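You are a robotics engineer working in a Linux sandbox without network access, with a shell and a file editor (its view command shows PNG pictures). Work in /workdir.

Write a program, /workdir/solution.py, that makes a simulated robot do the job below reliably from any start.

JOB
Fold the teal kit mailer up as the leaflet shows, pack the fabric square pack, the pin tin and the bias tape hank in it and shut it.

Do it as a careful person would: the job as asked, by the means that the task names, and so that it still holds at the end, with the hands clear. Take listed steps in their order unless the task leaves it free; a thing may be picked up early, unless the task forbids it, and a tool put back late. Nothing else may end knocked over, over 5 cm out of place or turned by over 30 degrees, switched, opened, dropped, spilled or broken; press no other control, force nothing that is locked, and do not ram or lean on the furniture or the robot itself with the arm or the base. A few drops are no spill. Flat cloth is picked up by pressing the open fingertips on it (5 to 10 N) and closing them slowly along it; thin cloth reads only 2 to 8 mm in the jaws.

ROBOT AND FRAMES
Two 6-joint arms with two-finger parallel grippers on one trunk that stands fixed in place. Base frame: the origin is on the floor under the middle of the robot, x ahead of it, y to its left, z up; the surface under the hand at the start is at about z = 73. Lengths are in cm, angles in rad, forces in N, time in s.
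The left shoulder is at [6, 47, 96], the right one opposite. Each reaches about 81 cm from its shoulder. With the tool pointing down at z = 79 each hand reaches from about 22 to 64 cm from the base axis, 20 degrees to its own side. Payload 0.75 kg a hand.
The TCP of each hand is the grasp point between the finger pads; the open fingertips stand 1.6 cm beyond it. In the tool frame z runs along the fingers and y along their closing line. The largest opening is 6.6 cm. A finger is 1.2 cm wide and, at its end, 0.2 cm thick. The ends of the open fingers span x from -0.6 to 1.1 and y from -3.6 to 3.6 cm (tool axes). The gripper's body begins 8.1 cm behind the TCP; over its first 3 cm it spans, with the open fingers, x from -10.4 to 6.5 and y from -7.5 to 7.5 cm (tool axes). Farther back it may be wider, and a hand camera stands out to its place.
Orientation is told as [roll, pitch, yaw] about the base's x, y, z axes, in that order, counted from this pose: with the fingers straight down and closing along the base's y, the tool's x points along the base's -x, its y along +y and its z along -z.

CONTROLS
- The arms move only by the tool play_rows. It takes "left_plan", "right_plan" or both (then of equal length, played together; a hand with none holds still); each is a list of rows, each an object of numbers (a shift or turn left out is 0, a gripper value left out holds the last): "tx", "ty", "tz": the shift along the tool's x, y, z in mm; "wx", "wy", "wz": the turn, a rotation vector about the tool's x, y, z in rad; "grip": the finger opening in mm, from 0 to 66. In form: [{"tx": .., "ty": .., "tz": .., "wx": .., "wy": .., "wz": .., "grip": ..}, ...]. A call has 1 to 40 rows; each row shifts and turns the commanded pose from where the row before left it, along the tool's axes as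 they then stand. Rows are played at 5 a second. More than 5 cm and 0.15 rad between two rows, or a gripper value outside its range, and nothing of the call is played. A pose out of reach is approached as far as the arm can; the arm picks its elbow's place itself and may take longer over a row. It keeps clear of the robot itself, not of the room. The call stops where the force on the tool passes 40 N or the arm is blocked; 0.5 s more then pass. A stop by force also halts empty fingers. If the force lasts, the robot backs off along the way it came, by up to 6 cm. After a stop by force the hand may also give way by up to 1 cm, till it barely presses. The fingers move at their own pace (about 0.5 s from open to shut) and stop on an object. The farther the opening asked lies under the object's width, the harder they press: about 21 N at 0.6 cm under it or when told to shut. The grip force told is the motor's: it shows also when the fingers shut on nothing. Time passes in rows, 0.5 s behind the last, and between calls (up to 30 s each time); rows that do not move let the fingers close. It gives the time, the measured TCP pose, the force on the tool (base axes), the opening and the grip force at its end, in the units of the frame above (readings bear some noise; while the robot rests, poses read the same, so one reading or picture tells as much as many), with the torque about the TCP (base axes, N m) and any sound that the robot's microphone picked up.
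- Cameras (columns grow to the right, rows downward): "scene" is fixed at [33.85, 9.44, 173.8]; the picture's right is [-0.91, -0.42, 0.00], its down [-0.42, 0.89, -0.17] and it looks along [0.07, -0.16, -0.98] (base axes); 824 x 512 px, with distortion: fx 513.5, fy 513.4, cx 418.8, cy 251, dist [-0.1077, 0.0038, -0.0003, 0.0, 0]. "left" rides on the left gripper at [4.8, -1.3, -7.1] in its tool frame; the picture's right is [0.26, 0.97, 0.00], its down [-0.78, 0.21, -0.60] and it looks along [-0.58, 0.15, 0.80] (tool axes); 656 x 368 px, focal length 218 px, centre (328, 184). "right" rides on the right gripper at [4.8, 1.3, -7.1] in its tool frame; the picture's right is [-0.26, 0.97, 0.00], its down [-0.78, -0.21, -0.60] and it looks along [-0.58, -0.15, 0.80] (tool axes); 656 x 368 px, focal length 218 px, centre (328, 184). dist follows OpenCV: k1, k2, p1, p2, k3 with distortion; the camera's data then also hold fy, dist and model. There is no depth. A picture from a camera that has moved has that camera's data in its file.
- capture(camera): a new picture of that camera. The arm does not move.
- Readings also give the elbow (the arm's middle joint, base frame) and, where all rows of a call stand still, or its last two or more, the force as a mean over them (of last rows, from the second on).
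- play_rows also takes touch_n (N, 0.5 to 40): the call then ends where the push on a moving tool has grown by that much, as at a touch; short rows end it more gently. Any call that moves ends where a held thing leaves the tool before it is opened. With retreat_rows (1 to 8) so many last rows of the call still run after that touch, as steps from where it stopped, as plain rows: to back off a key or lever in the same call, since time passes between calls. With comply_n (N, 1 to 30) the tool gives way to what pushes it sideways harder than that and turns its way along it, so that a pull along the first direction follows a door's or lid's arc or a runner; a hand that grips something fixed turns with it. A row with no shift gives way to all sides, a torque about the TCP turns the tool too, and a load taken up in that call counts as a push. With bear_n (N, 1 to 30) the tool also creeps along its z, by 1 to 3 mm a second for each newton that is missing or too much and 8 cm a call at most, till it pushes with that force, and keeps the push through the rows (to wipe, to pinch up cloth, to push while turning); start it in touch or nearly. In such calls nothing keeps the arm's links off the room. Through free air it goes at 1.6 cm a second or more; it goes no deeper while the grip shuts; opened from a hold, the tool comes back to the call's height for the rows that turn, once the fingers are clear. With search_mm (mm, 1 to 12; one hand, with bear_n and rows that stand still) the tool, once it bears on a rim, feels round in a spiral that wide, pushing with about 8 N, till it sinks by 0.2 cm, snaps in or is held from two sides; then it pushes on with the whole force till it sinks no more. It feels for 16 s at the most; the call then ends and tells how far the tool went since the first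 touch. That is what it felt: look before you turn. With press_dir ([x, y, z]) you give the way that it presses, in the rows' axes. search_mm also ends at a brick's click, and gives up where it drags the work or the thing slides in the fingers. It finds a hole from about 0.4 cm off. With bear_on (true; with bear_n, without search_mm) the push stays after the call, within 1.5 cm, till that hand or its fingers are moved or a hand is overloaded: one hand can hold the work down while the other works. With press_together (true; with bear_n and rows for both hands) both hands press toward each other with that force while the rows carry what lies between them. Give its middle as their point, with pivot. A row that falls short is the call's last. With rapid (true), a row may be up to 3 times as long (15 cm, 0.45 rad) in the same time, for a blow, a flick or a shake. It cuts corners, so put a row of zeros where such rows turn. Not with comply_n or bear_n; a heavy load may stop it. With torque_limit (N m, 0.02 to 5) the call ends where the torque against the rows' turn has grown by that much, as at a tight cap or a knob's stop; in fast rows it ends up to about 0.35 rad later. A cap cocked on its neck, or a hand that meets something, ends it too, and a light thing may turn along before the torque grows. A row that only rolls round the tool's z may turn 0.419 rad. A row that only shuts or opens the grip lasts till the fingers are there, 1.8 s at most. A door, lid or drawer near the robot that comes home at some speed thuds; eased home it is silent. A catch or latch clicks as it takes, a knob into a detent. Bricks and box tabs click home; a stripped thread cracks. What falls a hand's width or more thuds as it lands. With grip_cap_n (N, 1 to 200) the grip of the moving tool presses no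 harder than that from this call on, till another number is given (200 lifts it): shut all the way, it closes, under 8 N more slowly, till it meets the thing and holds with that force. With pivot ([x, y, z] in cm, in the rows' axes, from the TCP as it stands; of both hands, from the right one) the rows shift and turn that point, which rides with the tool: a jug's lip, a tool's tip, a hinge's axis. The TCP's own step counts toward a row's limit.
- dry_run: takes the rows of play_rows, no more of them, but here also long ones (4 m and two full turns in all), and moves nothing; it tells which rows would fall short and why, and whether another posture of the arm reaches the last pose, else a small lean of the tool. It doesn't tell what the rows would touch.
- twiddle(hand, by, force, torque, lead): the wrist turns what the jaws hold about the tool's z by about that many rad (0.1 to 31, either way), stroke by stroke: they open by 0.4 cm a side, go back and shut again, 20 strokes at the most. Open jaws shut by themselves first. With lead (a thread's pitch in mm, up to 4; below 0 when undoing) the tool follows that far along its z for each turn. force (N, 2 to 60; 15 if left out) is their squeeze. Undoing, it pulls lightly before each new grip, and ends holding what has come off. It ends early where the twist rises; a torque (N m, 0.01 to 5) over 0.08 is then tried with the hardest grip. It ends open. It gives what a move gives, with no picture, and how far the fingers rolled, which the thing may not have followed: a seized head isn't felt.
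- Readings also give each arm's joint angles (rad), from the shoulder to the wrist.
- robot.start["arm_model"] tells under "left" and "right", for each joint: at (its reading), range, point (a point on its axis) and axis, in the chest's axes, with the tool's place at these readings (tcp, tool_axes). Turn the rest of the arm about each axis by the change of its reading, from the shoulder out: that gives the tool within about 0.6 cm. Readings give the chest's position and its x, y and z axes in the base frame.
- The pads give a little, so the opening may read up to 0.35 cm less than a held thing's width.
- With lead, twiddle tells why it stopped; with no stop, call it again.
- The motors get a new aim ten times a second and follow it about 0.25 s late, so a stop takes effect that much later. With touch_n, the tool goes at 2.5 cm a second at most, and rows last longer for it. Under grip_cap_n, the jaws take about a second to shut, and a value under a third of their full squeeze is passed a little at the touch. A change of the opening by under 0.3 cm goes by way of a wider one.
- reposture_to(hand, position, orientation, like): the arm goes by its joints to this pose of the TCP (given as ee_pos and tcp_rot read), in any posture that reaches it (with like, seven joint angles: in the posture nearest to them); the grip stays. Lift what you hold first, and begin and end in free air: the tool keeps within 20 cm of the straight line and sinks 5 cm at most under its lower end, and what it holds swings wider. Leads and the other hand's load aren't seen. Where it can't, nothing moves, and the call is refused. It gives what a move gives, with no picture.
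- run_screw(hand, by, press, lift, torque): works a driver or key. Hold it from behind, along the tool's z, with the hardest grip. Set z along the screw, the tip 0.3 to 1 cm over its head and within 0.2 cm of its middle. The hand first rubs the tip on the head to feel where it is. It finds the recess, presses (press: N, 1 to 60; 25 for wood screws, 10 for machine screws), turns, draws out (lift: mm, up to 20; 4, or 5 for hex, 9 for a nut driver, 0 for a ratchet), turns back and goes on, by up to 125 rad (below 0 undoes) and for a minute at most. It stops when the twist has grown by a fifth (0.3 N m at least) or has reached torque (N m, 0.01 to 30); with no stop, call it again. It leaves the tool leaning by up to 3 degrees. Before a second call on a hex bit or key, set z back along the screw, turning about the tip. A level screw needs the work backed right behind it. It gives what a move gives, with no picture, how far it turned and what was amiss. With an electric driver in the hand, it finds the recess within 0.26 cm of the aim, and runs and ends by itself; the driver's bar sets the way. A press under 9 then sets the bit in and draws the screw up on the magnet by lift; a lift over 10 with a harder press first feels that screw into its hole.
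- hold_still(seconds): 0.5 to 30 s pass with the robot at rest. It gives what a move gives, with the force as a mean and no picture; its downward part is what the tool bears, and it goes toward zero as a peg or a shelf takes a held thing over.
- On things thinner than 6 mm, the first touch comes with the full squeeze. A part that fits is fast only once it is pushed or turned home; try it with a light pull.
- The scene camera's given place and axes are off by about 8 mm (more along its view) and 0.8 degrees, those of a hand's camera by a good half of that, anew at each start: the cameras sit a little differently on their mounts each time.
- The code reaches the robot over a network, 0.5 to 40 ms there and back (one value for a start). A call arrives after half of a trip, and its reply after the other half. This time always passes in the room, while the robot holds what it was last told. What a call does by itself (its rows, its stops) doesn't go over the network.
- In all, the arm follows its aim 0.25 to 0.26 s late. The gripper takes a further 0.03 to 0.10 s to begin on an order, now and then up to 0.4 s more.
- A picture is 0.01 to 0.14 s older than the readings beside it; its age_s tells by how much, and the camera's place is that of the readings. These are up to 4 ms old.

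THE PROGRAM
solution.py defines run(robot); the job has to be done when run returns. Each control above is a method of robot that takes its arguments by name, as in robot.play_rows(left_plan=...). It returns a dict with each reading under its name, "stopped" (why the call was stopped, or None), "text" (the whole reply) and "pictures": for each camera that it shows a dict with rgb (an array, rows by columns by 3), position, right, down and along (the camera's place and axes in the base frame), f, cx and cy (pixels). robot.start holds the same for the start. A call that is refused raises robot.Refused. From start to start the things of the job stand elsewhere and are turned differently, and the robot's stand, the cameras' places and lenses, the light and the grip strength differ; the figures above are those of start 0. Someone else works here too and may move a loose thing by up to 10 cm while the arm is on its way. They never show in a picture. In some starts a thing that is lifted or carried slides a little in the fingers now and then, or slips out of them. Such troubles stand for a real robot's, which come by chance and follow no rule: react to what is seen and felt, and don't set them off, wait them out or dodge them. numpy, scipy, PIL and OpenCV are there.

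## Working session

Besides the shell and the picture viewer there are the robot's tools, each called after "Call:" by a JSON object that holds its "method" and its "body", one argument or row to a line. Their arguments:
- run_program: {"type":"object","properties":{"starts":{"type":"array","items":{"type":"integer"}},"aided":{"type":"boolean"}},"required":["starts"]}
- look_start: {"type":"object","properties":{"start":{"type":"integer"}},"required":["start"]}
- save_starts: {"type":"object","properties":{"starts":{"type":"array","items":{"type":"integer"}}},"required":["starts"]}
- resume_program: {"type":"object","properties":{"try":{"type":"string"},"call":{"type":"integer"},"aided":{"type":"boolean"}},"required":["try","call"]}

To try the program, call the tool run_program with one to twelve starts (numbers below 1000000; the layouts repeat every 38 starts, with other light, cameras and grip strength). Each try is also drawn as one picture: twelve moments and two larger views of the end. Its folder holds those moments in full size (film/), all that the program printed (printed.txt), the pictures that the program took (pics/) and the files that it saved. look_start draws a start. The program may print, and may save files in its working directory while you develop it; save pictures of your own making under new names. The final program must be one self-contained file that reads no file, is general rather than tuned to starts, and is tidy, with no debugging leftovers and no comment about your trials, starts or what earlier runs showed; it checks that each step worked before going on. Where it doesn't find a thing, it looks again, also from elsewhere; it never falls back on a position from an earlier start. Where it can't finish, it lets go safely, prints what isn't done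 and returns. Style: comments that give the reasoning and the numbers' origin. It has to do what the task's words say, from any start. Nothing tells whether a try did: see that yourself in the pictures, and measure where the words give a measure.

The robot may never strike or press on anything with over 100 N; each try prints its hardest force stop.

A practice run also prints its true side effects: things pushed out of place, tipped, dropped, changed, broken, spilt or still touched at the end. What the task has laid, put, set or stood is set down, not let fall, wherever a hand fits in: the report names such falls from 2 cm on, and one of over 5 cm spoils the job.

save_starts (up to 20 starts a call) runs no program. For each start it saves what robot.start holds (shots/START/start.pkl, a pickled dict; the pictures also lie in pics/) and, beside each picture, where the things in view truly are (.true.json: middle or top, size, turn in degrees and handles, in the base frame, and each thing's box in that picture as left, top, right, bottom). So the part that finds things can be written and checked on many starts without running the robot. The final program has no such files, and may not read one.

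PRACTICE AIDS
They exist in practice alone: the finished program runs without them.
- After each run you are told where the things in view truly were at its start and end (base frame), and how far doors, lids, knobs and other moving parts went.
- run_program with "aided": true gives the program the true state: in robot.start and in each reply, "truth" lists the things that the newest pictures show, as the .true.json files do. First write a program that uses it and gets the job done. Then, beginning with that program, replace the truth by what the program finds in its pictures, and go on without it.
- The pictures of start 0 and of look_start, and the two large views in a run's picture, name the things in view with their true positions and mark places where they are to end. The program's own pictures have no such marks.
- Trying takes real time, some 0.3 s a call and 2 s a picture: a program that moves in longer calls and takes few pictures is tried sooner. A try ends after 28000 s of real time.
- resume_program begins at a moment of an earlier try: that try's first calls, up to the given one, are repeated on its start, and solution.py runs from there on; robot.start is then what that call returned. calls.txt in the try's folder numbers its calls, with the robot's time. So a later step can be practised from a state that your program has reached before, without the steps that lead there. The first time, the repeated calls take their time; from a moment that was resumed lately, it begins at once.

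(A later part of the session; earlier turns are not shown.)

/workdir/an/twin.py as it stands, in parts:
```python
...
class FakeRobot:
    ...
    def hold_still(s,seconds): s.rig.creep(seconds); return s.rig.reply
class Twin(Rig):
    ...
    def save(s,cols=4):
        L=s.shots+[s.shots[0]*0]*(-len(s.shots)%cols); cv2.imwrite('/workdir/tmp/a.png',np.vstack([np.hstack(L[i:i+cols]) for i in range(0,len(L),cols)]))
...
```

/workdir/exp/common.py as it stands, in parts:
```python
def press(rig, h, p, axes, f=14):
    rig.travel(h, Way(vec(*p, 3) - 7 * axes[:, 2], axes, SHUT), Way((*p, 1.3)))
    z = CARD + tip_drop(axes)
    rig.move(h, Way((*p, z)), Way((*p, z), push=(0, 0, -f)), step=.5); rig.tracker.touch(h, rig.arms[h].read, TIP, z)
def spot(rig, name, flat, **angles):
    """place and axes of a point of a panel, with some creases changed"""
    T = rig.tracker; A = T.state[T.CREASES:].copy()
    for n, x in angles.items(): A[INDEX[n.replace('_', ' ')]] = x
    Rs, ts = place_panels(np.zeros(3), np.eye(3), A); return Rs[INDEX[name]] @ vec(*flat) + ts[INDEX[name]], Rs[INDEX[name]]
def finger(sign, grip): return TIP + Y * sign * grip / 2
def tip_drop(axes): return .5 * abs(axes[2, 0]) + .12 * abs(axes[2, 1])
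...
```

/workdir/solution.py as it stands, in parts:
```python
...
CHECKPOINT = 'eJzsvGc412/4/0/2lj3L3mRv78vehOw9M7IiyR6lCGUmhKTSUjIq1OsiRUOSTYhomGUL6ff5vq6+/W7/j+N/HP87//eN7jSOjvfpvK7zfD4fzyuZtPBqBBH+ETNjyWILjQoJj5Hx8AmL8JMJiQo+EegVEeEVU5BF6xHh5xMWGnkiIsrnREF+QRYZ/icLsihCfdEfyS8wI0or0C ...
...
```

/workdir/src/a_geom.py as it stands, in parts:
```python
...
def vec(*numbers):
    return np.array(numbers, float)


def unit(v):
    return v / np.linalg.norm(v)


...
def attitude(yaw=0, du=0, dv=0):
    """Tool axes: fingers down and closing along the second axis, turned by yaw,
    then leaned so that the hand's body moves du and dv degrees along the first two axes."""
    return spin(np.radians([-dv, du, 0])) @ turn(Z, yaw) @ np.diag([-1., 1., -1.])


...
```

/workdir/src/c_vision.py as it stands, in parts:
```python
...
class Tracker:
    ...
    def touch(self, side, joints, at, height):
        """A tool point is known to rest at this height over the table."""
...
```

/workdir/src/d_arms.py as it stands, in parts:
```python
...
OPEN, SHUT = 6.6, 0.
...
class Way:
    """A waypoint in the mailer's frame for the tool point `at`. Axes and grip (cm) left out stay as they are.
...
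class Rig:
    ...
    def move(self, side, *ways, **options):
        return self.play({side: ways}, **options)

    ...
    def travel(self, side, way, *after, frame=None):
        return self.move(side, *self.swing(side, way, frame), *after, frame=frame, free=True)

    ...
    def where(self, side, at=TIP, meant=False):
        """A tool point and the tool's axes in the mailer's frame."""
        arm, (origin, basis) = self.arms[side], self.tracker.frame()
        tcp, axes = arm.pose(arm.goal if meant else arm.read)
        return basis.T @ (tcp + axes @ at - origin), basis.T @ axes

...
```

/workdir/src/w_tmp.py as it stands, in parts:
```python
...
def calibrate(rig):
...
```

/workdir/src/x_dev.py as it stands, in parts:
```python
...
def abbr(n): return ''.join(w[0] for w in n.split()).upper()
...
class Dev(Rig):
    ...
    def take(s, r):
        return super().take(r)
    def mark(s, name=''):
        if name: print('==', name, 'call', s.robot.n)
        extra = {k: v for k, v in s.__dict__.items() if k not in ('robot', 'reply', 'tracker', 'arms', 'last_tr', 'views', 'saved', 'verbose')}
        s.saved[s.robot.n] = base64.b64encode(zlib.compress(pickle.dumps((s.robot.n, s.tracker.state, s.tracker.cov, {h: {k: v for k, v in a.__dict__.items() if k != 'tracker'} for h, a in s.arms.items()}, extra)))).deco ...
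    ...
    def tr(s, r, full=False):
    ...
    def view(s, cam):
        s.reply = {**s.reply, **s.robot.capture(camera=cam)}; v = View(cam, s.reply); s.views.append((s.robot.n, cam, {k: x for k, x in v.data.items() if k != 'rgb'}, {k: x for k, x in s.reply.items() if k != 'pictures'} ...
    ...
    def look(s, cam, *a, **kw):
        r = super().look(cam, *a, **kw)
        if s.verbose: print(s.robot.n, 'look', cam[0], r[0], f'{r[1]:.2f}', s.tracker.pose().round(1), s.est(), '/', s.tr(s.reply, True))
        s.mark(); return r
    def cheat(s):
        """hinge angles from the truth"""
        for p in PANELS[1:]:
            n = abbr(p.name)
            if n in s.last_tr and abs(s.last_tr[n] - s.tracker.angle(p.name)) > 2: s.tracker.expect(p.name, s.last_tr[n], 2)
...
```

```bash
cd /workdir; cat src/c_vision.py; cat exp/e6.py exp/e7.py build.py
```

```text
# ---------------------------------------------------------------- seeing

class View:
    """One picture with its camera's data, white-balanced on the table."""

    def __init__(self, name, reply):
        self.name, self.data = name, reply['pictures'][name]
        self.eye = np.array(self.data['position'], float)
        axes = np.stack([self.data[k] for k in ('right', 'down', 'along')], 1)
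        self.axes = Rotation.from_matrix(axes).as_matrix()
        self.joints = read_joints(name, reply) if name in SIDES else None
        rgb = self.data['rgb'].astype(np.float32)
        # The table is the largest thing that is bright in all three colours. It is cream, not grey.
        dimmest = rgb.min(2)
        table = (dimmest >= np.percentile(dimmest, 80)) & (dimmest <= np.percentile(dimmest, 95))
        self.rgb = rgb / np.maximum(np.median(rgb[table], 0), 60) * np.float32([1, .97, .88])
        red, green = cv2.GaussianBlur(self.rgb, (0, 0), .6).transpose(2, 0, 1)[:2]
        self.teal = (green - red) / (green + red + .15)  # about 0.3 on the card, under 0.05 elsewhere
        self.red = red

    def pixels(self, pose, points):
        """Pixel coordinates and depth of points, seen from the pose (axes, eye)."""
        local = (points - pose[1]) @ pose[0]
        depth = local[..., 2]
        x, y = (local[..., k] / np.maximum(depth, .5) for k in (0, 1))
        data = self.data
        if 'dist' in data:
            k1, k2, p1, p2, k3 = data['dist']
            r2 = np.minimum(x * x + y * y, 1.5)
            radial = 1 + k1 * r2 + k2 * r2 ** 2 + k3 * r2 ** 3
            x, y = (x * radial + 2 * p1 * x * y + p2 * (r2 + 2 * x * x),
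                    y * radial + 2 * p2 * x * y + p1 * (r2 + 2 * y * y))
        return np.stack([data['cx'] + data['f'] * x, data['cy'] + data.get('fy', data['f']) * y], -1) - .5, depth

    def sample(self, image, pixels, outside=0.):
        return map_coordinates(image, [pixels[..., 1], pixels[..., 0]], order=1, cval=outside)

    def votes(self):
        """1 on card, -1 on anything else that is bright, 0 on the dark robot, which may hide either."""
        return np.where(self.teal > .15, 1, np.where(self.red > .45, -1, 0)).astype(np.float32)

    def find_edges(self, pixels, normals, reach):
        """Along each normal, the offset (px) of the sharpest step from teal to something lighter."""
        steps = np.arange(-np.ceil(reach.max()) - 2, np.ceil(reach.max()) + 2.1, .5)
        lines = pixels[:, None] + steps[None, :, None] * normals[:, None]
        teal, red = self.sample(self.teal, lines, np.nan), self.sample(self.red, lines, np.nan)
        lighter = (red[:, 8:] > red[:, :-8] + .05) & (red[:, 8:] > .36)  # the fingers are darker than 0.36
        drop = np.where(lighter & (teal[:, :-8] > .15), teal[:, :-8] - teal[:, 8:], 0)
        drop *= np.clip(1.2 - .5 * (steps[4:-4] / reach[:, None]) ** 2, 0, 1) * (np.abs(steps[4:-4]) <= reach[:, None])
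        best, rows = drop.argmax(1), np.arange(len(pixels))
        # Blur mixes colours linearly, so the edge lies where green minus red is at half height.
        window = self.sample(self.rgb[..., 1] - self.rgb[..., 0], lines[rows[:, None], best[:, None] + np.arange(9)])
        share = np.clip((window - window[:, -1:]) / np.maximum(window[:, :1] - window[:, -1:], 1e-3), 0, 1)
        return steps[best] + .5 * (share.sum(1) - .5), drop[rows, best] > .13


class Tracker:
    """Kalman filter over all that the pictures of the mailer tell.

    The motors' readings are off by a constant angle in each joint, which puts the fingertips
    up to 1 cm from where they are read, and the cameras sit askew. The blank's outline is known,
    so each picture of it corrects these errors along with its own pose and crease angles.
    Lengths are in cm and angles in degrees.
    """
    JOINTS = {'right': slice(0, 6), 'left': slice(6, 12)}
    MOUNT = {'right': slice(12, 18), 'left': slice(18, 24), 'scene': slice(24, 30)}
    JITTER = slice(30, 36)  # what one picture's camera pose has beyond the model
    POSE = slice(36, 42)    # x, y, z, roll, pitch, yaw of the mailer
    CREASES = 42            # then one angle for each panel

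    def __init__(self):
        hand_mount, scene_mount = [.3] * 3 + [.3] * 3, [.8] * 3 + [1.2] * 3
        spread = [1.6] * 12 + hand_mount * 2 + scene_mount + [0] * 6 + [0, 0, .01, .02, .02, 0] + [.1] * len(PANELS)
        self.cov = np.diag(np.square(spread)) + 1e-8 * np.eye(len(spread))
        self.state = np.zeros(len(spread))
        self.state[self.POSE] = 33, -15, TABLE_Z, 0, 0, 0
        self.samples = edge_samples()

    def offsets(self, side):
        return np.radians(self.state[self.JOINTS[side]])

    def frame(self, state=None):
        pose = (self.state if state is None else state)[self.POSE]
        return pose[:3].copy(), turn(Z, pose[5]) @ turn(Y, pose[4]) @ turn(X, pose[3])

    def pose(self):
        return self.state[self.POSE][[0, 1, 5]]

    def angle(self, name):
        return self.state[self.CREASES + INDEX[name]]

    def doubt(self, name):
        return np.sqrt(self.cov.diagonal()[self.CREASES + INDEX[name]])

    def placed(self, state=None):
        state = self.state if state is None else state
        return place_panels(*self.frame(state), state[self.CREASES:])

    def reset(self, i, value, spread):
        self.state[i] = value
        self.cov[i, :] = self.cov[:, i] = 0
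        self.cov[i, i] = spread ** 2

    def expect(self, name, angle, spread):
        self.reset(self.CREASES + INDEX[name], angle, spread)

    def loosen(self, shift, yaw):
        """The mailer may have slid."""
        for i, spread in zip((0, 1, 5), (shift, shift, yaw)):
            self.cov[self.POSE.start + i, self.POSE.start + i] += spread ** 2

    def camera(self, view, state=None):
        """The camera's true axes and place, and the axes of the joints that carry it."""
        state = self.state if state is None else state
        axes, eye, joints = view.axes, view.eye, None
        if view.name in SIDES:
            tcp, tool = forward(view.name, view.joints)[:2]
            true_tcp, true_tool, *joints = forward(view.name, view.joints + np.radians(state[self.JOINTS[view.name]]))
            axes, eye = true_tool @ tool.T @ axes, true_tcp + true_tool @ tool.T @ (eye - tcp)
        error = state[self.MOUNT[view.name]] + state[self.JITTER]
        return axes @ spin(np.radians(error[:3])), eye + axes @ error[3:], joints

    def visible_edges(self, view, state):
        """The samples at which the picture should show teal ending: panel, flat point, flat way outward."""
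        axes, eye, _ = self.camera(view, state)
        placed = self.placed(state)
        owner, flat, normal, cut = self.samples
        rotation, shift = placed[0][owner], placed[1][owner]
        sight = flat - np.einsum('nji,nj->ni', rotation, eye - shift)
        distance = np.linalg.norm(sight, axis=1)
        sight /= distance[:, None]
        along = np.cross(Z, normal)
        across = np.cross(along, sight)
        across /= np.linalg.norm(across, axis=1)[:, None] + 1e-9
        across *= np.where((across * normal).sum(1) < 0, -1, 1)[:, None]
        # Only the card's faces are teal, its cut edges are brown. A crease is rounded.
        flat = flat + CARD / 2 * np.where(cut[:, None], -np.sign(sight[:, 2:]) * Z, across)
        points = np.einsum('nij,nj->ni', rotation, flat) + shift
        outward = np.einsum('nij,nj->ni', rotation, across)
        hits = cast_rays(placed, eye, points, .15)
        hits[owner, np.arange(len(owner))] = np.inf
        hidden = hits.min(0) < 1 - .5 / distance
        pixel = distance / view.data['f']
        clear = np.isinf(cast_rays(placed, eye, points + outward * (.2 + 2 * pixel)[:, None], .1).min(0))
        brown = cut & (-(sight * normal).sum(1) * CARD > 2.2 * pixel)
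        broad = ~cut | (np.abs(sight[:, 2]) > .12)
        pixels, depth = view.pixels((axes, eye), points)
        inside = (depth > 3) & (pixels > 4).all(1) & (pixels < np.array(view.teal.shape[::-1]) - 5).all(1)
        keep = inside & ~hidden & (clear | brown) & broad & (np.abs((sight * along).sum(1)) < .95)
        return owner[keep], flat[keep], across[keep], along[keep]

    def predict(self, view, state, owner, flat, across, along):
        """Pixels and picture normals of edge samples, and how the state moves them along those normals."""
        axes, eye, joints = self.camera(view, state)
        rotations, shifts = self.placed(state)
        points, across, along = (np.einsum('nij,nj->ni', rotations[owner], k) for k in (flat, across, along))
        points = points + shifts[owner]
        pixels = view.pixels((axes, eye), points)[0]
        slope = np.stack([view.pixels((axes, eye), points + .01 * k)[0] - pixels for k in (X, Y, Z)], 2) / .01
        normals = np.einsum('nij,nj->ni', slope, along)[:, ::-1] * [1, -1]
        normals /= np.linalg.norm(normals, axis=1)[:, None]
        normals *= np.sign(np.einsum('ni,nij,nj->n', normals, slope, across))[:, None]
        pull = np.einsum('ni,nij->nj', normals, slope)
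        moment = np.cross(points, pull)

        def swing(pivots, directions):
            return np.radians(moment @ directions.T - pull @ np.cross(directions, pivots).T)

        jacobian = np.zeros((len(points), len(state)))
        jacobian[:, self.MOUNT[view.name]] = jacobian[:, self.JITTER] = -np.hstack([swing(eye, axes.T), pull @ axes])
        if joints:
            jacobian[:, self.JOINTS[view.name]] = -swing(*joints)
        jacobian[:, self.POSE] = np.hstack([pull, swing(shifts[0], rotations[0].T)])
        pivots = np.einsum('nij,nj->ni', rotations, [p.hinge for p in PANELS]) + shifts
        directions = np.einsum('nij,nj->ni', rotations, [p.axis for p in PANELS])
        jacobian[:, self.CREASES:] = swing(pivots, directions) * CARRIED_BY[owner]
        return pixels, normals, jacobian

    def update(self, view):
        """Fit the state to the picture's edges. Returns how many fit, and their share of those found."""
        for i, spread in zip(range(self.JITTER.start, self.JITTER.stop), [.12] * 3 + [.04] * 3):
            self.reset(i, 0, spread)
        state, cov, information = self.state.copy(), self.cov, np.linalg.inv(self.cov)
        fitting = found = np.zeros(0, bool)
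        for widest in (40, 25, 15, 9, 5, 3, 3):
            edges = self.visible_edges(view, state)
            if len(edges[0]) < 20:
                return 0, 0.
            pixels, normals, jacobian = self.predict(view, state, *edges)
            reach = np.minimum(3 + 2.5 * np.sqrt((jacobian @ self.cov * jacobian).sum(1)), widest)
            offset, found = view.find_edges(pixels, normals, reach)
            target = pixels + offset[:, None] * normals
            for _ in range(3):
                pixels, normals, jacobian = self.predict(view, state, *edges)
                miss = ((target - pixels) * normals).sum(1)
                # Neighbouring samples share their errors, so each counts as a third of a measurement.
                noise = np.hypot(reach / 5, .03 * np.linalg.norm(jacobian[:, self.POSE][:, :3], axis=1))
                weight = found / (1 + (miss / noise) ** 2) / (3 * noise ** 2)
                cov = np.linalg.inv(information + jacobian.T @ (weight[:, None] * jacobian))
                state = state + cov @ (jacobian.T @ (weight * miss) + information @ (self.state - state))
            fitting = found & (np.abs(miss) < 1.5 * noise)
        share = fitting.sum() / max(found.sum(), 1)
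        if fitting.sum() >= 20 and share > .6:
            self.state, self.cov = state, cov
            self.state[self.JITTER] = 0
        return fitting.sum(), share

    def touch(self, side, joints, at, height):
        """A tool point is known to rest at this height over the table."""
        tcp, tool, points, axes = forward(side, joints + self.offsets(side))
        point, jacobian = tcp + tool @ at, np.zeros(len(self.state))
        jacobian[self.JOINTS[side]] = np.radians(np.cross(axes, point - points)[:, 2])
        miss, variance = TABLE_Z + height - point[2], jacobian @ self.cov @ jacobian + .06 ** 2
        if abs(miss) < .5:  # farther off, it is not there that the finger has stopped
            gain = self.cov @ jacobian / variance
            self.state, self.cov = self.state + gain * miss, self.cov - np.outer(gain, gain) * variance

    def outlines(self, state):
        return [panel.corners @ rotation.T + shift for panel, rotation, shift in zip(PANELS, *self.placed(state))]

    def search_pose(self, view, yaws):
        """Find the mailer anywhere on the table by its silhouette in a picture from above."""
        cell, low, size = .5, vec(-10, -85), (260, 260)
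        axes, eye, _ = self.camera(view)
        grid = np.dstack([low + cell * np.indices(size).transpose(1, 2, 0), np.full(size, TABLE_Z)])
        votes = view.sample(view.votes(), view.pixels((axes, eye), grid)[0])
        best = (-np.inf,)
        for yaw in yaws:
            state = self.state.copy()
            state[self.POSE.start + 5] = yaw
            shadows = [(eye + (c - eye) * (eye[2] - TABLE_Z) / (eye[2] - c[:, 2:]))[:, :2] for c in self.outlines(state)]
            corner, far = np.vstack(shadows).min(0), np.vstack(shadows).max(0)
            shape = np.zeros(((far - corner) / cell + 2).astype(int), np.float32)
            for shadow in shadows:
                cv2.fillConvexPoly(shape, ((shadow - corner)[:, ::-1] / cell * 16).astype(np.int32), 1, shift=4)
            scores = cv2.matchTemplate(votes, shape, cv2.TM_CCORR)
            place = low + cell * np.array(np.unravel_index(scores.argmax(), scores.shape))
            best = max(best, (scores.max(), scores.max() / shape.sum(), *(self.pose()[:2] + place - corner), yaw))
        for i, value, spread in zip((0, 1, 5), best[2:], (2., 2., 4.)):
            self.reset(self.POSE.start + i, value, spread)
        return best[1]

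    def agreement(self, view, state=None):
        """Pixels of card less pixels of table within the silhouette that the state gives."""
        state = self.state if state is None else state
        pose = self.camera(view, state)[:2]
        shape = np.zeros(view.teal.shape, np.uint8)
        for corners in self.outlines(state):
            pixels, depth = view.pixels(pose, corners)
            if depth.min() > 1:
                cv2.fillConvexPoly(shape, (pixels * 16).astype(np.int32), 1, shift=4)
        return view.votes()[shape > 0]


def trial(rig, u, edge, lean, f, g=6.):
    R = attitude(0, 0, -lean); at = finger(-1, g); h = 'right'; o = []
    W = lambda p, **k: Way(p, at=at, **k)
    def st(): o.append(','.join(f'{k:.2f}' for k in rig.where(h, at)[0] - (u, edge, 0)))
    rig.travel(h, W((u, edge - .6, 2.5), axes=R, grip=g), W((u, edge - .6, .8)))
    rig.move(h, W((u, edge - .6, 0)), W((u, edge - .6, 0), push=(0, 0, -3)), step=.4); st()
    z = rig.where(h, at)[0][2]
    rig.move(h, W((u, edge, z), push=(0, f, -2)), step=.25); st()
    e = rig.where(h, at)[0][1]
    rig.move(h, W((u, e + .15, z + 1.3), push=(0, f, 0)), step=.2); st()
    rig.tr(rig.reply); print(u, lean, f, *o, {k: round(x) for k, x in rig.last_tr.items() if k != 'box' and x > 1}, rig.last_tr['box'][:2])
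    rig.move(h, W((u, edge - 1, z + 1.5)), step=.5); rig.tr(rig.reply)
def experiment(rig):
    rig.verbose = False
    press(rig, 'left', (0, 4), attitude(0, 0, 45), 16)
    for lean, f in ((48, 9), (48, 5), (30, 9), (30, 5), (15, 9), (15, 5)): trial(rig, 8.2, -14.13, lean, f)
    for lean, f in ((48, 9), (30, 9), (30, 5), (15, 7)): trial(rig, 0, -22.37, lean, f)
def wall_push(rig, angles, r=4.7, v=-7):
    ways = []
    for a in angles:
        g = np.interp(a, (90, 130), (6.6, 3)); p, Q = spot(rig, 'front', (-5.65 - r, v, 0), front=a)
        ways.append(Way(p, attitude(90, np.interp(a, (50, 110), (-10, -20)), 0), g, finger(1, g), Q @ vec(0, 0, 1.5)))
    return ways
def experiment(rig):
    h = 'right'; rig.verbose = False
    if not CHECKPOINT: calibrate(rig)
    rig.verbose = True; rig.mark('calibrated')
    press(rig, 'left', (3.5, 2.5), attitude(0, -5, 47), 14)
    R = attitude(90, -6, 0); at = finger(1, 6.6); v = -3
    q, at = catch_edge(rig, h, (-11.85, v), (1, 0), R); rig.view(h)
    ways = []
    for a in range(0, 57, 4):
        p, Q = spot(rig, 'front', q, front=a); ways.append(Way(p, at=at, push=Q @ vec(6, 0, 1)))
    rig.move(h, *ways)
    rig.move(h, Way(p + (-1.5, 0, 1), at=at), Way((-12.8, v, 3.5), at=at), step=1); rig.cheat(); rig.look(h)
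    if rig.tracker.angle('front') < 10: return
    at = finger(1, OPEN); v = -7
    rig.move(h, Way((-12.8, v, .8), at=at, grip=OPEN), Way((-11.7, v, .8), at=at), step=1)
    ways = []
    for a in range(25, 81, 8):
        p, Q = spot(rig, 'front', (-11.85, v, 0), front=a); ways.append(Way(p - 1.3 * (R @ -Z), at=at, push=Q @ vec(3, 0, 1)))
    rig.move(h, *ways)
    for peak, holds in ((90, 0), (90, 1), (90, 3), (120, 0), (150, 0), (150, 1)):
        rig.move(h, *wall_push(rig, np.linspace(82, peak, 8)))
        for k in range(holds): rig.robot.hold_still(seconds=30)
        rig.move(h, *wall_push(rig, np.linspace(peak, 35 if peak < 100 else 55, 10)))
        rig.cheat(); rig.look(h)
"""build.py exp [run call]: solution.py = library + dev hooks + experiment"""
import sys,glob,pickle
src=''.join(open(f).read() for f in sorted(glob.glob('/workdir/src/[a-w]_*.py')))
cp=''
if len(sys.argv)>2:
    cp=pickle.load(open(glob.glob(f'/workdir/runs/{sys.argv[2]}*')[0]+'/marks.pkl','rb'))[int(sys.argv[3])]
src+=f'CHECKPOINT = {cp!r}\n'+open('/workdir/src/x_dev.py').read()+open('/workdir/exp/common.py').read()+open(f'/workdir/exp/{sys.argv[1]}.py').read()
compile(src,'s','exec'); open('/workdir/solution.py','w').write(src)
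```

View /workdir/start0/pics/000_scene.png

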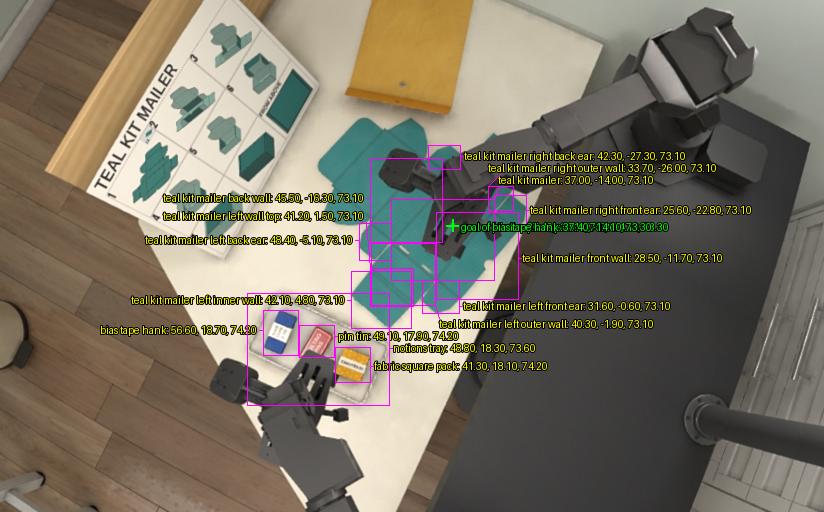

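```bash
cd /workdir; cat >> exp/common.py <<'E'

def pry(rig, h, edge, inward, axes, f=6, toward=None, g=6., high=3):
    """e6 method; returns the tool point"""
    n = vec(*inward, 0); at = finger(-np.sign(n @ axes[:, 1]), g); e = vec(*edge, 0); W = lambda q, **k: Way(q, at=at, **k)
    d = n if toward is None else unit(vec(*toward, 0))
    s = e - .6 * n
    rig.travel(h, W(s + high * Z, axes=axes, grip=g), W(s + .8 * Z))
    rig.move(h, W(s), W(s, push=(0, 0, -3)), step=.4)
    rig.tracker.touch(h, rig.arms[h].read, at, tip_drop(axes))
    z = rig.where(h, at)[0][2]
    rig.move(h, W(e + z * Z, push=f * d - 2 * Z), step=.25)
    q = rig.where(h, at)[0]
    rig.move(h, W(q + .15 * n + 1.3 * Z, push=f * d), step=.2)
    return at
E
cat > exp/e9.py <<'E'
def experiment(rig):
    h = 'right'; rig.verbose = False
    if not CHECKPOINT: calibrate(rig)
    rig.verbose = True; rig.mark('calibrated')
    press(rig, 'left', (2.5, 6), attitude(0, -10, 45), 20)
    R = attitude(0, 0, -45)
    at = pry(rig, h, (18, -13.57), (0, 1), R, 5.5, (-.4, 1)); W = lambda q, **k: Way(q, at=at, **k)
    rig.move(h, W((18, -12.3, 3), push=(0, 2, 0)), step=.4)
    rig.move(h, W((17.8, -10.5, 4.5)), step=.5)
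    rig.move(h, W((17, -8, 6)), step=.7)
    rig.move(h, W((15, -7, 8)), step=.7); rig.view('scene')
    rig.move(h, W((17, -8, 5)), W((18, -12, 3)), W((18, -15.5, 2)), step=1); rig.cheat(); rig.look(h)
    rig.move(h, Way((17.5, -16, 2), grip=SHUT), Way((17.5, -15, .7)), free=True)
    rig.mark('B')
    rig.move(h, Way((17.5, -12, .8)), Way((17, -11, 3)), step=.7)
    rig.move(h, Way((16, -8.5, 3.2)), step=.7)
    rig.move(h, Way((14, -7, 3)), Way((11.5, -7.3, 2.3)), step=.7)
    def arc(angles):
        return [Way(spot(rig, 'back', (11.2, -7.3, -.4), back=a)[0], attitude(0, np.interp(a, (25, 70, 100, 130), (0, 22, 22, 5)), np.interp(a, (70, 130), (-45, -30)))) for a in angles]
    for a in ((30, 40, 50), (60, 70), (80, 90), (100, 110), (120,), (130,)):
        rig.move(h, *arc(a), step=1)
    rig.view('scene')
    for k in range(2): rig.take(rig.robot.hold_still(seconds=30))
    rig.move(h, *arc(range(120, 50, -10)), step=1); rig.cheat(); rig.look('scene')
    rig.take(rig.robot.hold_still(seconds=30)); rig.look('scene')
E
python build.py e9 033 20; ls runs | tail -5
```

```text
032_start12
033_start12
034_start12
035_start12
036_start12
```

Call:
{"method": "resume_program", "body": {
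  "try": "033_start12",
  "call": 20,
  "aided": true
}}

```text
start 12: the program ran to its end; ended at 174 s after 30 calls; force stops 0; side effects: kit box is still touched; picture: runs/037_start12/film.png
truly, at the start (base frame, cm): teal kit mailer middle [38.2, -12.3, 73.1], turned -102.0 degrees; fabric square pack middle [55.6, 26.0, 74.2], turned 121.0 degrees; teal kit mailer inside top [38.6, -12.4, 73.3], turned -102.0 degrees; pin tin middle [48.5, 22.8, 74.2], turned 112.0 degrees; bias tape hank middle [42.2, 18.7, 74.2], turned 120.0 degrees; teal kit mailer front wall middle [29.6, -10.5, 73.1], turned to 0.0 degrees (shut 90.0, open 0.0); notions tray middle [49.0, 22.6, 73.6], turned 117.0 degrees; teal kit mailer left front ear middle [32.1, 0.7, 73.1], turned to -0.0 degrees (shut 90.0, open 0.0); teal kit mailer left outer wall middle [40.8, -0.1, 73.1], turned to -0.0 degrees (shut 90.0, open 0.0); teal kit mailer right front ear middle [27.3, -21.7, 73.1], turned to -0.0 degrees (shut 90.0, open 0.0); teal kit mailer left inner wall middle [42.3, 6.6, 73.1], turned to 0.0 degrees (shut 90.0, open 0.0); teal kit mailer back wall middle [46.8, -14.2, 73.1], turned to -0.0 degrees (shut 90.0, open 0.0); teal kit mailer right outer wall middle [35.5, -24.6, 73.1], turned to -0.0 degrees (shut 90.0, open 0.0); teal kit mailer left wall top middle [41.6, 3.3, 73.1], turned to 0.0 degrees (shut 90.0, open 0.0); teal kit mailer left back ear middle [49.1, -2.9, 73.1], turned to 0.0 degrees (shut 90.0, open 0.0); teal kit mailer right wall top middle [34.8, -28.0, 73.1], turned to 0.0 degrees (shut 90.0, open 0.0)
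truly, at the end (base frame, cm): teal kit mailer middle [38.1, -12.3, 73.1], turned -102.0 degrees; fabric square pack middle [55.6, 26.0, 74.2], turned 121.0 degrees; teal kit mailer inside top [38.5, -12.4, 73.3], turned -102.0 degrees; pin tin middle [48.5, 22.8, 74.2], turned 112.0 degrees; bias tape hank middle [42.2, 18.7, 74.2], turned 120.0 degrees; teal kit mailer left outer wall middle [40.8, -0.1, 73.2], turned to 0.1 degrees (shut 90.0, open 0.0); teal kit mailer right back ear middle [44.2, -25.4, 73.2], turned to -0.0 degrees (shut 90.0, open 0.0); teal kit mailer left back ear middle [49.0, -2.9, 73.2], turned to 0.0 degrees (shut 90.0, open 0.0); teal kit mailer back wall middle [46.8, -14.2, 73.2], turned to 0.0 degrees (shut 90.0, open 0.0); teal kit mailer left wall top middle [41.5, 3.3, 73.2], turned to -0.0 degrees (shut 90.0, open 0.0); teal kit mailer right lid wing middle [53.0, -26.3, 73.2], turned to 0.4 degrees (shut 90.0, open 0.0); teal kit mailer right outer wall middle [35.5, -24.5, 73.2], turned to 0.0 degrees (shut 90.0, open 0.0); teal kit mailer left front ear middle [32.1, 0.7, 73.2], turned to 0.0 degrees (shut 90.0, open 0.0); teal kit mailer left inner wall middle [42.2, 6.7, 73.2], turned to -0.0 degrees (shut 90.0, open 0.0); teal kit mailer lid middle [55.2, -16.0, 73.2], turned to -0.1 degrees (shut 90.0, open 0.0); teal kit mailer right wall top middle [34.8, -27.9, 73.2], turned to -0.0 degrees (shut 90.0, open 0.0)
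truly, parts that move: teal kit mailer front wall turns from 90 (shut) to 0 (open) degrees: 0 at the start, 0 to 0 on the way, 0 at the end; teal kit mailer left front ear turns from 90 (shut) to 0 (open) degrees: -0 at the start, -0 to -0 on the way, 0 at the end; teal kit mailer left outer wall turns from 90 (shut) to 0 (open) degrees: -0 at the start, -0 to 0.1 on the way, 0.1 at the end; teal kit mailer right front ear turns from 90 (shut) to 0 (open) degrees: -0 at the start, -0 to -0 on the way, -0 at the end; teal kit mailer left inner wall turns from 90 (shut) to 0 (open) degrees: 0 at the start, 0 to 0 on the way, -0 at the end; teal kit mailer back wall turns from 90 (shut) to 0 (open) degrees: -0 at the start, -0 to 0.1 on the way, 0 at the end; teal kit mailer right outer wall turns from 90 (shut) to 0 (open) degrees: -0 at the start, -0 to -0 on the way, 0 at the end; teal kit mailer left wall top turns from 90 (shut) to 0 (open) degrees: 0 at the start, 0 to 0 on the way, -0 at the end
== calibrated call 20
21 l 2.6,6.1,1.4 e 0.1,0.1,0.1 F -10,7,5 g0.04 |38.2 -12.3 0.0 y-12 t0| 
22 l 2.9,6.0,0.3 e 0.4,0.0,-0.1 F 4,-2,24 g0.04 
23 r 18.0,-14.2,1.2 e 0.0,0.0,0.4 F -9,-4,5 g6.00 
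24 r 18.0,-14.2,0.3 e -0.0,-0.0,0.3 F -1,-2,12 g5.89 
25 r 17.8,-13.5,0.3 e -0.2,0.1,0.1 F -3,-4,-4 g6.05 
26 r 17.0,-12.4,1.6 e -0.8,0.9,0.1 F 8,2,-6 g5.99 
27 r 18.0,-11.8,3.2 e -0.0,0.5,0.2 F -1,-0,-5 g5.99 
28 r 17.8,-10.3,4.6 e -0.0,0.2,0.1 F 0,-0,-6 g5.99 
29 r 16.8,-7.7,6.0 e -0.2,0.3,0.0 F -1,-0,-6 g5.99 
30 r 14.9,-6.8,8.0 e -0.1,0.2,-0.0 F 10,4,-6 g5.99 
32 r 18.0,-15.4,2.1 e 0.0,0.1,0.1 F 2,1,3 g5.99 
33 look r 91 0.96 [ 38.1 -12.  -11.8]  / |38.2 -12.3 0.0 y-12 t0| 
34 r 17.5,-14.9,0.7 e -0.0,0.1,-0.0 F -9,-3,4 g0.01 
== B call 34
35 r 16.9,-10.9,3.0 e -0.1,0.1,0.0 F 9,2,-7 g0.01 
36 r 15.7,-8.3,3.1 e -0.3,0.2,-0.1 F 9,3,-6 g0.01 
37 r 11.4,-7.2,2.3 e -0.1,0.1,0.0 F 8,3,-6 g0.01 
38 r 9.6,-7.1,4.1 e -0.1,0.2,0.1 F -9,-4,4 g0.01 
39 r 7.8,-7.0,5.3 e -0.2,0.3,0.1 F -8,-3,3 g0.01 
40 r 6.0,-7.1,5.8 e -0.2,0.2,0.1 F 8,4,-6 g0.01 
41 r 4.1,-7.1,5.7 e -0.2,0.2,0.2 F 8,5,-6 g0.01 
42 r 3.2,-7.1,5.4 e -0.2,0.2,0.2 F 6,5,-6 g0.01 
43 r 2.2,-7.2,4.8 e -0.3,0.1,0.1 F 7,5,-6 g0.01 
47 r 8.7,-7.2,4.6 e -0.2,0.1,-0.1 F 9,5,-7 g0.01 
48 look s 273 0.99 [ 38.1 -12.  -11.8]  / |38.2 -12.3 0.0 y-12 t0| 
50 look s 272 0.99 [ 38.1 -12.  -11.8]  / |38.1 -12.3 0.0 y-12 t0|
```

```bash
cd /workdir; for r in 024 025 026; do echo "-- $r"; tail -n 14 runs/${r}*/printed.txt | cut -c1-170; done; cat exp/e5.py; cat tmp/zoom.py
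```

```text
-- 024
-- 025
21 l 0.1,4.0,1.4 e 0.1,0.0,0.2 F -4,6,6 g0.04 |33.5 -4.7 0.0 y3 t0| 
22 l 0.0,3.9,0.1 e 0.0,-0.1,-0.2 F -2,2,13 g0.04 
23 r 9.6,-14.8,1.4 e 0.4,0.1,0.4 F -7,-2,5 g0.00 
24 r 9.4,-14.7,0.1 e 0.2,0.1,-0.0 F -8,-4,9 g0.00 
25 r 9.5,-14.4,0.1 e 0.3,-0.1,-0.0 F -9,-8,10 g0.00 
26 r 8.7,-13.6,1.0 e -0.5,0.6,0.2 F 9,3,-7 g0.00 
27 r 8.6,-13.5,1.6 e -0.6,0.6,0.1 F 7,2,-7 g0.00 
28 r 8.4,-13.3,2.2 e -0.8,0.5,-0.2 F 4,1,-8 g0.00 
29 r 8.2,-12.9,2.7 e -1.0,0.4,-0.4 F -1,-1,-7 g0.00 
30 r 8.7,-12.5,3.5 e -0.5,0.3,-0.3 F -2,-1,-5 g0.00 
31 look r 89 0.94 [33.4 -4.3  3.3]  / |33.5 -4.7 0.0 y3 t0| 
32 r 9.3,-16.0,4.5 e 0.1,0.0,0.0 F 8,3,-7 g0.00 
33 look r 118 0.94 [33.4 -4.4  3.3]  / |33.5 -4.7 0.0 y3 t0| 
-- 026
8.2 48 9 0.39,-0.54,0.13 0.39,-0.11,0.19 0.23,0.13,1.80 {'RBE': 17} [33.5 -4.7]
8.2 48 5 0.14,-0.54,0.14 0.29,-0.17,0.22 -0.12,0.32,1.66 {'RBE': 1} [33.5 -4.7]
8.2 30 9 0.15,-0.58,0.15 0.11,-0.04,0.19 -0.01,0.50,1.50 {'RBE': 21} [33.5 -4.7]
8.2 30 5 -0.01,-0.57,0.20 0.08,-0.29,0.14 -0.41,0.18,1.36 {'RBE': 16} [33.5 -4.7]
8.2 15 9 0.43,-0.39,0.16 -0.16,0.13,0.22 0.00,0.65,1.77 {'RBE': 23} [33.5 -4.7]
8.2 15 5 0.07,-0.53,0.18 -0.25,0.26,0.17 -0.13,0.67,1.58 {'RBE': 24} [33.5 -4.7]
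0 48 9 -0.11,-0.63,0.07 0.06,-0.22,0.14 0.03,-0.10,1.67 {'RBE': 8, 'RI': 3, 'RT': 4, 'RO': 3} [33.5 -4.7]
0 30 9 -0.01,-0.51,0.10 0.05,-0.12,0.19 -0.23,0.54,1.64 {'RBE': 8, 'RI': 4, 'RT': 4, 'RO': 7} [33.5 -4.7]
0 30 5 -0.10,-0.55,0.10 -0.05,-0.52,0.12 -0.21,-0.02,1.44 {'RBE': 8, 'RO': 5} [33.5 -4.7]
0 15 7 -0.03,-0.54,0.10 0.05,0.04,0.10 0.08,0.13,1.34 {'RBE': 8, 'RI': 3, 'RT': 3, 'RO': 3} [33.5 -4.7]
def press(rig, h, p, axes, f=12):
    rig.travel(h, Way((*p, 9), axes, SHUT), Way((*p, 1.2)))
    rig.move(h, Way((*p, .3)), Way((*p, .3), push=(0, 0, -f)), step=.5)
def arc(rig, name, flat, angles, others={}):
    T = rig.tracker; out = []
    for a in angles:
        A = T.state[T.CREASES:].copy(); A[INDEX[name]] = a
        for n, x in others.items(): A[INDEX[n]] = x
        Rs, ts = place_panels(np.zeros(3), np.eye(3), A); out.append((Rs[INDEX[name]] @ vec(*flat) + ts[INDEX[name]], Rs[INDEX[name]]))
    return out
def experiment(rig):
    press(rig, 'left', (0, 4), attitude(0, 0, 45), 14)
    # back ear: friction lift with the shut fingers
    R = attitude(0, 0, -48); u = 9.2
    rig.travel('right', Way((u, -15, 6), R, SHUT), Way((u, -14.9, 1)))
    rig.move('right', Way((u, -14.8, .1), push=(0, 0, -2)), step=.5)
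    rig.move('right', Way((u, -14.3, .1), push=(-1.5, 5, -2)), step=.3)
    for a in (8, 16, 25, 35, 45):
        p, Q = arc(rig, 'right back ear', (u, -14.25, .1), [a])[0]
        rig.move('right', Way(p, push=Q @ vec(-1.5, 5, .5)), step=.5)
    rig.look('right')
    rig.move('right', Way((u, -16, 4.5)), step=1); rig.look('right')
import sys,glob,os
from PIL import Image, ImageDraw
# zoom.py x0 y0 x1 y1 scale cols [filter]
x0,y0,x1,y1,s,c=map(int,sys.argv[1:7]); d=sorted(glob.glob('/workdir/runs/*'))[-1]
fl=sorted(f for f in glob.glob(d+'/pics/*'+(sys.argv[7] if len(sys.argv)>7 else '')+'*.png') if not os.path.basename(f).startswith('000'))
w,h=(x1-x0)*s,(y1-y0)*s; W=Image.new('RGB',(w*c,h*((len(fl)+c-1)//c)))
for j,f in enumerate(fl):
    im=Image.open(f).convert('RGB').crop((x0,y0,x1,y1)).resize((w,h),Image.BICUBIC).point(lambda v:255*(v/255)**.6); ImageDraw.Draw(im).text((3,3),os.path.basename(f),fill=(255,0,0)); W.paste(im,(w*(j%c),h*(j//c)))
W.save('/workdir/tmp/a.png')
```

```bash
cd /workdir; cat > exp/e10.py <<'E'
def ang(rig):
    o = {}
    for t in rig.reply.get('truth') or []:
        if 'now' in t and t['now'] > .5:
            n = t['name'].replace('teal kit mailer', '').strip(); o[abbr(n.replace('lid wing', 'wing').replace('outer wall', 'outer').replace('inner wall', 'inner').replace('wall top', 'top').replace(' wall', ''))] = t['now']
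    return ','.join(f'{k}{x:.1f}' for k, x in o.items()) or '-'
def trial(rig, u, edge, lean, down, f, g=6., pics=False):
    R = attitude(0, 0, -lean); at = finger(-1, g); h = 'right'; o = []
    W = lambda p, **k: Way(p, at=at, **k)
    def st():
        o.append('[' + ','.join(f'{k:.2f}' for k in rig.where(h, at)[0] - (u, edge, 0)) + ' ' + ang(rig) + ']')
        if pics: rig.view(h)
    z = tip_drop(R)
    rig.travel(h, W((u, edge - .5, 2.5), axes=R, grip=g), W((u, edge - .5, .8)))
    rig.move(h, W((u, edge - .5, z)), W((u, edge - .5, z), push=(0, 0, -down)), step=.4); st()
    z = rig.where(h, at)[0][2]
    rig.move(h, W((u, edge, z), push=(0, f / 2, -down)), W((u, edge, z), push=(0, f, -down)), W((u, edge, z), push=(0, f, -down)), step=.25); st()
    q = rig.where(h, at)[0]
    rig.move(h, W((u, q[1], z), push=(0, f, 0)), W((u, q[1], z + .7), push=(0, f, 0)), step=.2); st()
    rig.tr(rig.reply); print(u, lean, down, f, *o, rig.last_tr['box'][:2])
    rig.move(h, W((u, edge - 1, z + .7)), step=.5)
def experiment(rig):
    rig.verbose = False
    if not CHECKPOINT: calibrate(rig)
    press(rig, 'left', (2.5, 5), attitude(0, -10, 45), 22)
    for lean, down, f in ((45, 3, 8), (45, 10, 8), (45, 10, 14), (28, 3, 8), (28, 10, 8), (28, 10, 14), (12, 3, 8), (12, 10, 14)): trial(rig, 8.2, -14.13, lean, down, f, pics=(down, f) == (10, 14))
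    for lean, down, f in ((45, 3, 6), (45, 10, 8), (28, 3, 6), (28, 10, 8)): trial(rig, 18, -13.57, lean, down, f)
E
python build.py e10 033 20
```

```text
(no output)
```

Call:
{"method": "resume_program", "body": {
  "try": "033_start12",
  "call": 20,
  "aided": true
}}

```text
start 12: the program ran to its end; ended at 141 s after 71 calls; force stops 0; side effects: kit box is still touched; picture: runs/038_start12/film.png
truly, at the start (base frame, cm): teal kit mailer middle [38.2, -12.3, 73.1], turned -102.0 degrees; fabric square pack middle [55.6, 26.0, 74.2], turned 121.0 degrees; teal kit mailer inside top [38.6, -12.4, 73.3], turned -102.0 degrees; pin tin middle [48.5, 22.8, 74.2], turned 112.0 degrees; bias tape hank middle [42.2, 18.7, 74.2], turned 120.0 degrees; teal kit mailer front wall middle [29.6, -10.5, 73.1], turned to 0.0 degrees (shut 90.0, open 0.0); notions tray middle [49.0, 22.6, 73.6], turned 117.0 degrees; teal kit mailer left front ear middle [32.1, 0.7, 73.1], turned to -0.0 degrees (shut 90.0, open 0.0); teal kit mailer left outer wall middle [40.8, -0.1, 73.1], turned to -0.0 degrees (shut 90.0, open 0.0); teal kit mailer right front ear middle [27.3, -21.7, 73.1], turned to -0.0 degrees (shut 90.0, open 0.0); teal kit mailer left inner wall middle [42.3, 6.6, 73.1], turned to 0.0 degrees (shut 90.0, open 0.0); teal kit mailer back wall middle [46.8, -14.2, 73.1], turned to -0.0 degrees (shut 90.0, open 0.0); teal kit mailer right outer wall middle [35.5, -24.6, 73.1], turned to -0.0 degrees (shut 90.0, open 0.0); teal kit mailer left wall top middle [41.6, 3.3, 73.1], turned to 0.0 degrees (shut 90.0, open 0.0); teal kit mailer left back ear middle [49.1, -2.9, 73.1], turned to 0.0 degrees (shut 90.0, open 0.0); teal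 kit mailer right wall top middle [34.8, -28.0, 73.1], turned to 0.0 degrees (shut 90.0, open 0.0)
truly, at the end (base frame, cm): teal kit mailer middle [38.6, -12.3, 73.1], turned -100.0 degrees; fabric square pack middle [55.6, 26.0, 74.2], turned 121.0 degrees; teal kit mailer inside top [39.0, -12.4, 73.3], turned -100.0 degrees; pin tin middle [48.5, 22.8, 74.2], turned 112.0 degrees; bias tape hank middle [42.2, 18.7, 74.2], turned 120.0 degrees; teal kit mailer right lid wing middle [54.0, -25.6, 73.2], turned to -0.0 degrees (shut 90.0, open 0.0); teal kit mailer left outer wall middle [40.7, 0.0, 73.2], turned to 0.1 degrees (shut 90.0, open 0.0); teal kit mailer left back ear middle [49.0, -2.4, 73.2], turned to 0.0 degrees (shut 90.0, open 0.0); teal kit mailer back wall middle [47.2, -13.8, 73.1], turned to 0.0 degrees (shut 90.0, open 0.0); teal kit mailer right back ear middle [45.2, -25.1, 73.2], turned to 0.2 degrees (shut 90.0, open 0.0); teal kit mailer left wall top middle [41.3, 3.5, 73.2], turned to -0.0 degrees (shut 90.0, open 0.0); teal kit mailer left front ear middle [32.0, 0.5, 73.2], turned to 0.0 degrees (shut 90.0, open 0.0); teal kit mailer front wall middle [29.9, -10.8, 73.2], turned to 0.0 degrees (shut 90.0, open 0.0); teal kit mailer left inner wall middle [41.8, 6.8, 73.2], turned to -0.0 degrees (shut 90.0, open 0.0); teal kit mailer lid middle [55.8, -15.2, 73.2], turned to -0.0 degrees (shut 90.0, open 0.0); teal kit mailer left lid wing middle [57.6, -4.9, 73.2], turned to 0.0 degrees (shut 90.0, open 0.0)
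truly, parts that move: teal kit mailer front wall turns from 90 (shut) to 0 (open) degrees: 0 at the start, 0 to 0 on the way, 0 at the end; teal kit mailer left front ear turns from 90 (shut) to 0 (open) degrees: -0 at the start, -0 to -0 on the way, 0 at the end; teal kit mailer left outer wall turns from 90 (shut) to 0 (open) degrees: -0 at the start, -0 to 0.1 on the way, 0.1 at the end; teal kit mailer right front ear turns from 90 (shut) to 0 (open) degrees: -0 at the start, -0 to -0 on the way, -0 at the end; teal kit mailer left inner wall turns from 90 (shut) to 0 (open) degrees: 0 at the start, 0 to 0 on the way, -0 at the end; teal kit mailer back wall turns from 90 (shut) to 0 (open) degrees: -0 at the start, -0 to -0 on the way, 0 at the end; teal kit mailer right outer wall turns from 90 (shut) to 0 (open) degrees: -0 at the start, -0 to 0.4 on the way, 0.4 at the end; teal kit mailer left wall top turns from 90 (shut) to 0 (open) degrees: 0 at the start, 0 to 0 on the way, -0 at the end
8.2 45 3 8 [-0.03,-0.48,0.25 -] [0.18,-0.00,0.42 -] [0.25,0.09,1.19 RBE8.6] [ 38.2 -12.3]
8.2 45 10 8 [0.01,-0.42,0.22 -] [-0.00,-0.31,0.27 -] [0.02,0.08,1.16 -] [ 38.2 -12.3]
8.2 45 10 14 [0.06,-0.45,0.26 -] [-0.02,0.04,0.37 -] [0.20,0.25,1.36 RBE11.0] [ 38.2 -12.3]
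8.2 28 3 8 [0.13,-0.48,0.27 -] [-0.18,0.73,0.63 -] [-0.04,1.53,1.43 -] [ 38.2 -12.3]
8.2 28 10 8 [0.12,-0.59,0.23 -] [-0.25,0.18,0.35 -] [-0.14,0.90,1.34 RBE0.7] [ 38.2 -12.3]
8.2 28 10 14 [0.00,-0.61,0.22 RBE0.7] [-0.28,0.19,0.37 RBE0.7] [0.35,0.51,1.45 RBE10.1] [ 38.4 -12.3]
8.2 12 3 8 [0.22,-0.26,0.20 -] [0.02,0.36,0.26 -] [0.33,0.51,1.12 RBE3.8] [ 38.4 -12.3]
8.2 12 10 14 [-0.02,-0.59,0.24 -] [0.13,0.45,0.41 -] [0.62,0.61,1.02 RBE6.6] [ 38.6 -12.3]
18 45 3 6 [0.32,-0.55,0.31 -] [-0.39,0.79,0.45 -] [-0.50,1.66,1.20 -] [ 38.6 -12.3]
18 45 10 8 [-0.03,-0.47,0.23 -] [0.02,-0.41,0.31 -] [-0.45,0.60,1.28 -] [ 38.6 -12.3]
18 28 3 6 [-0.08,-0.51,0.26 -] [-0.45,0.92,0.41 -] [-0.27,1.82,1.31 -] [ 38.6 -12.3]
18 28 10 8 [-0.06,-0.54,0.28 -] [0.00,-0.38,0.32 -] [-0.08,0.67,1.39 -] [ 38.6 -12.3]
```

```bash
cd /workdir; ls runs/038*/pics | head -30; python - <<'E'
from PIL import Image
import glob
f=sorted(glob.glob('/workdir/runs/038*/pics/*right.png'))
Image.open(f[-8]).resize((1312,736),Image.BICUBIC).point(lambda v:255*(v/255)**.7).save('/workdir/tmp/a.png')
E
```

```text
046_right.json
046_right.png
049_right.json
049_right.png
051_right.json
051_right.png
068_right.json
068_right.png
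071_right.json
071_right.png
073_right.json
073_right.png
084_right.json
084_right.png
086_right.json
086_right.png
088_right.json
088_right.png
```

View /workdir/tmp/a.png

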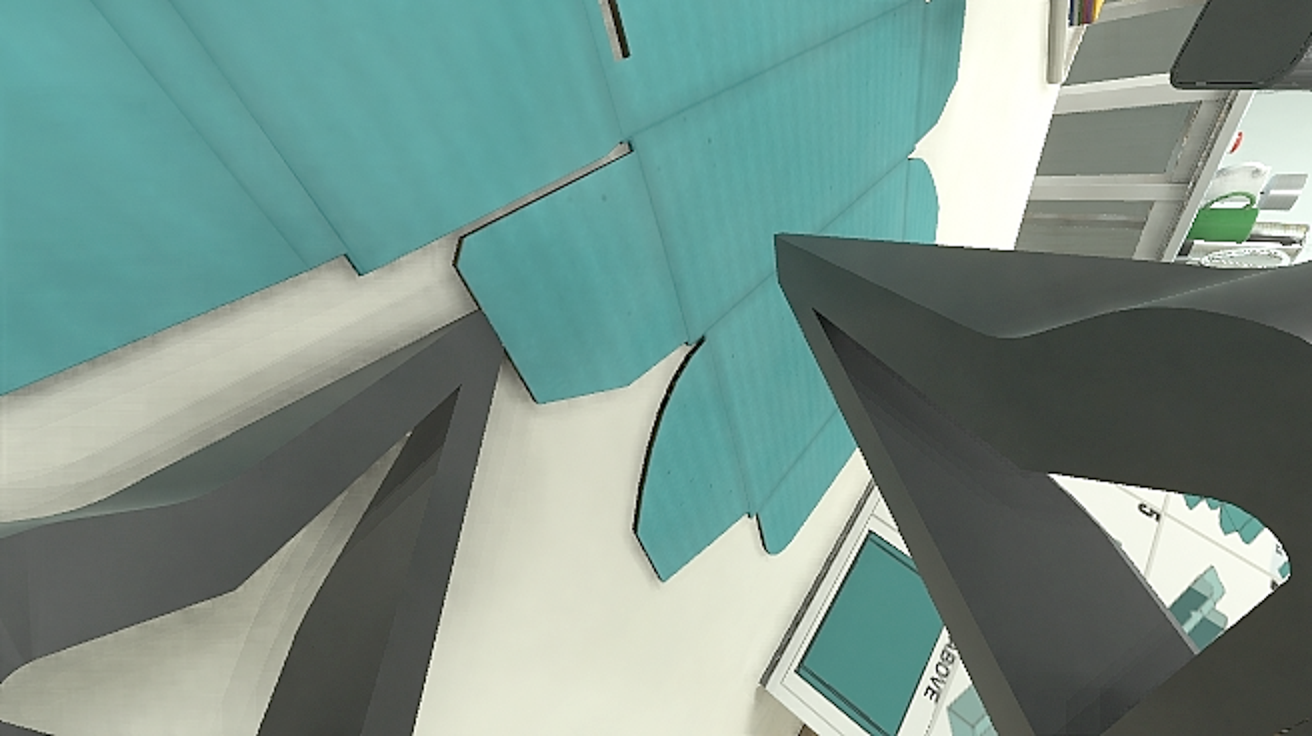

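```bash
cd /workdir; python tmp/zoom.py 205 130 285 190 6 3
```

```text
(no output)
```

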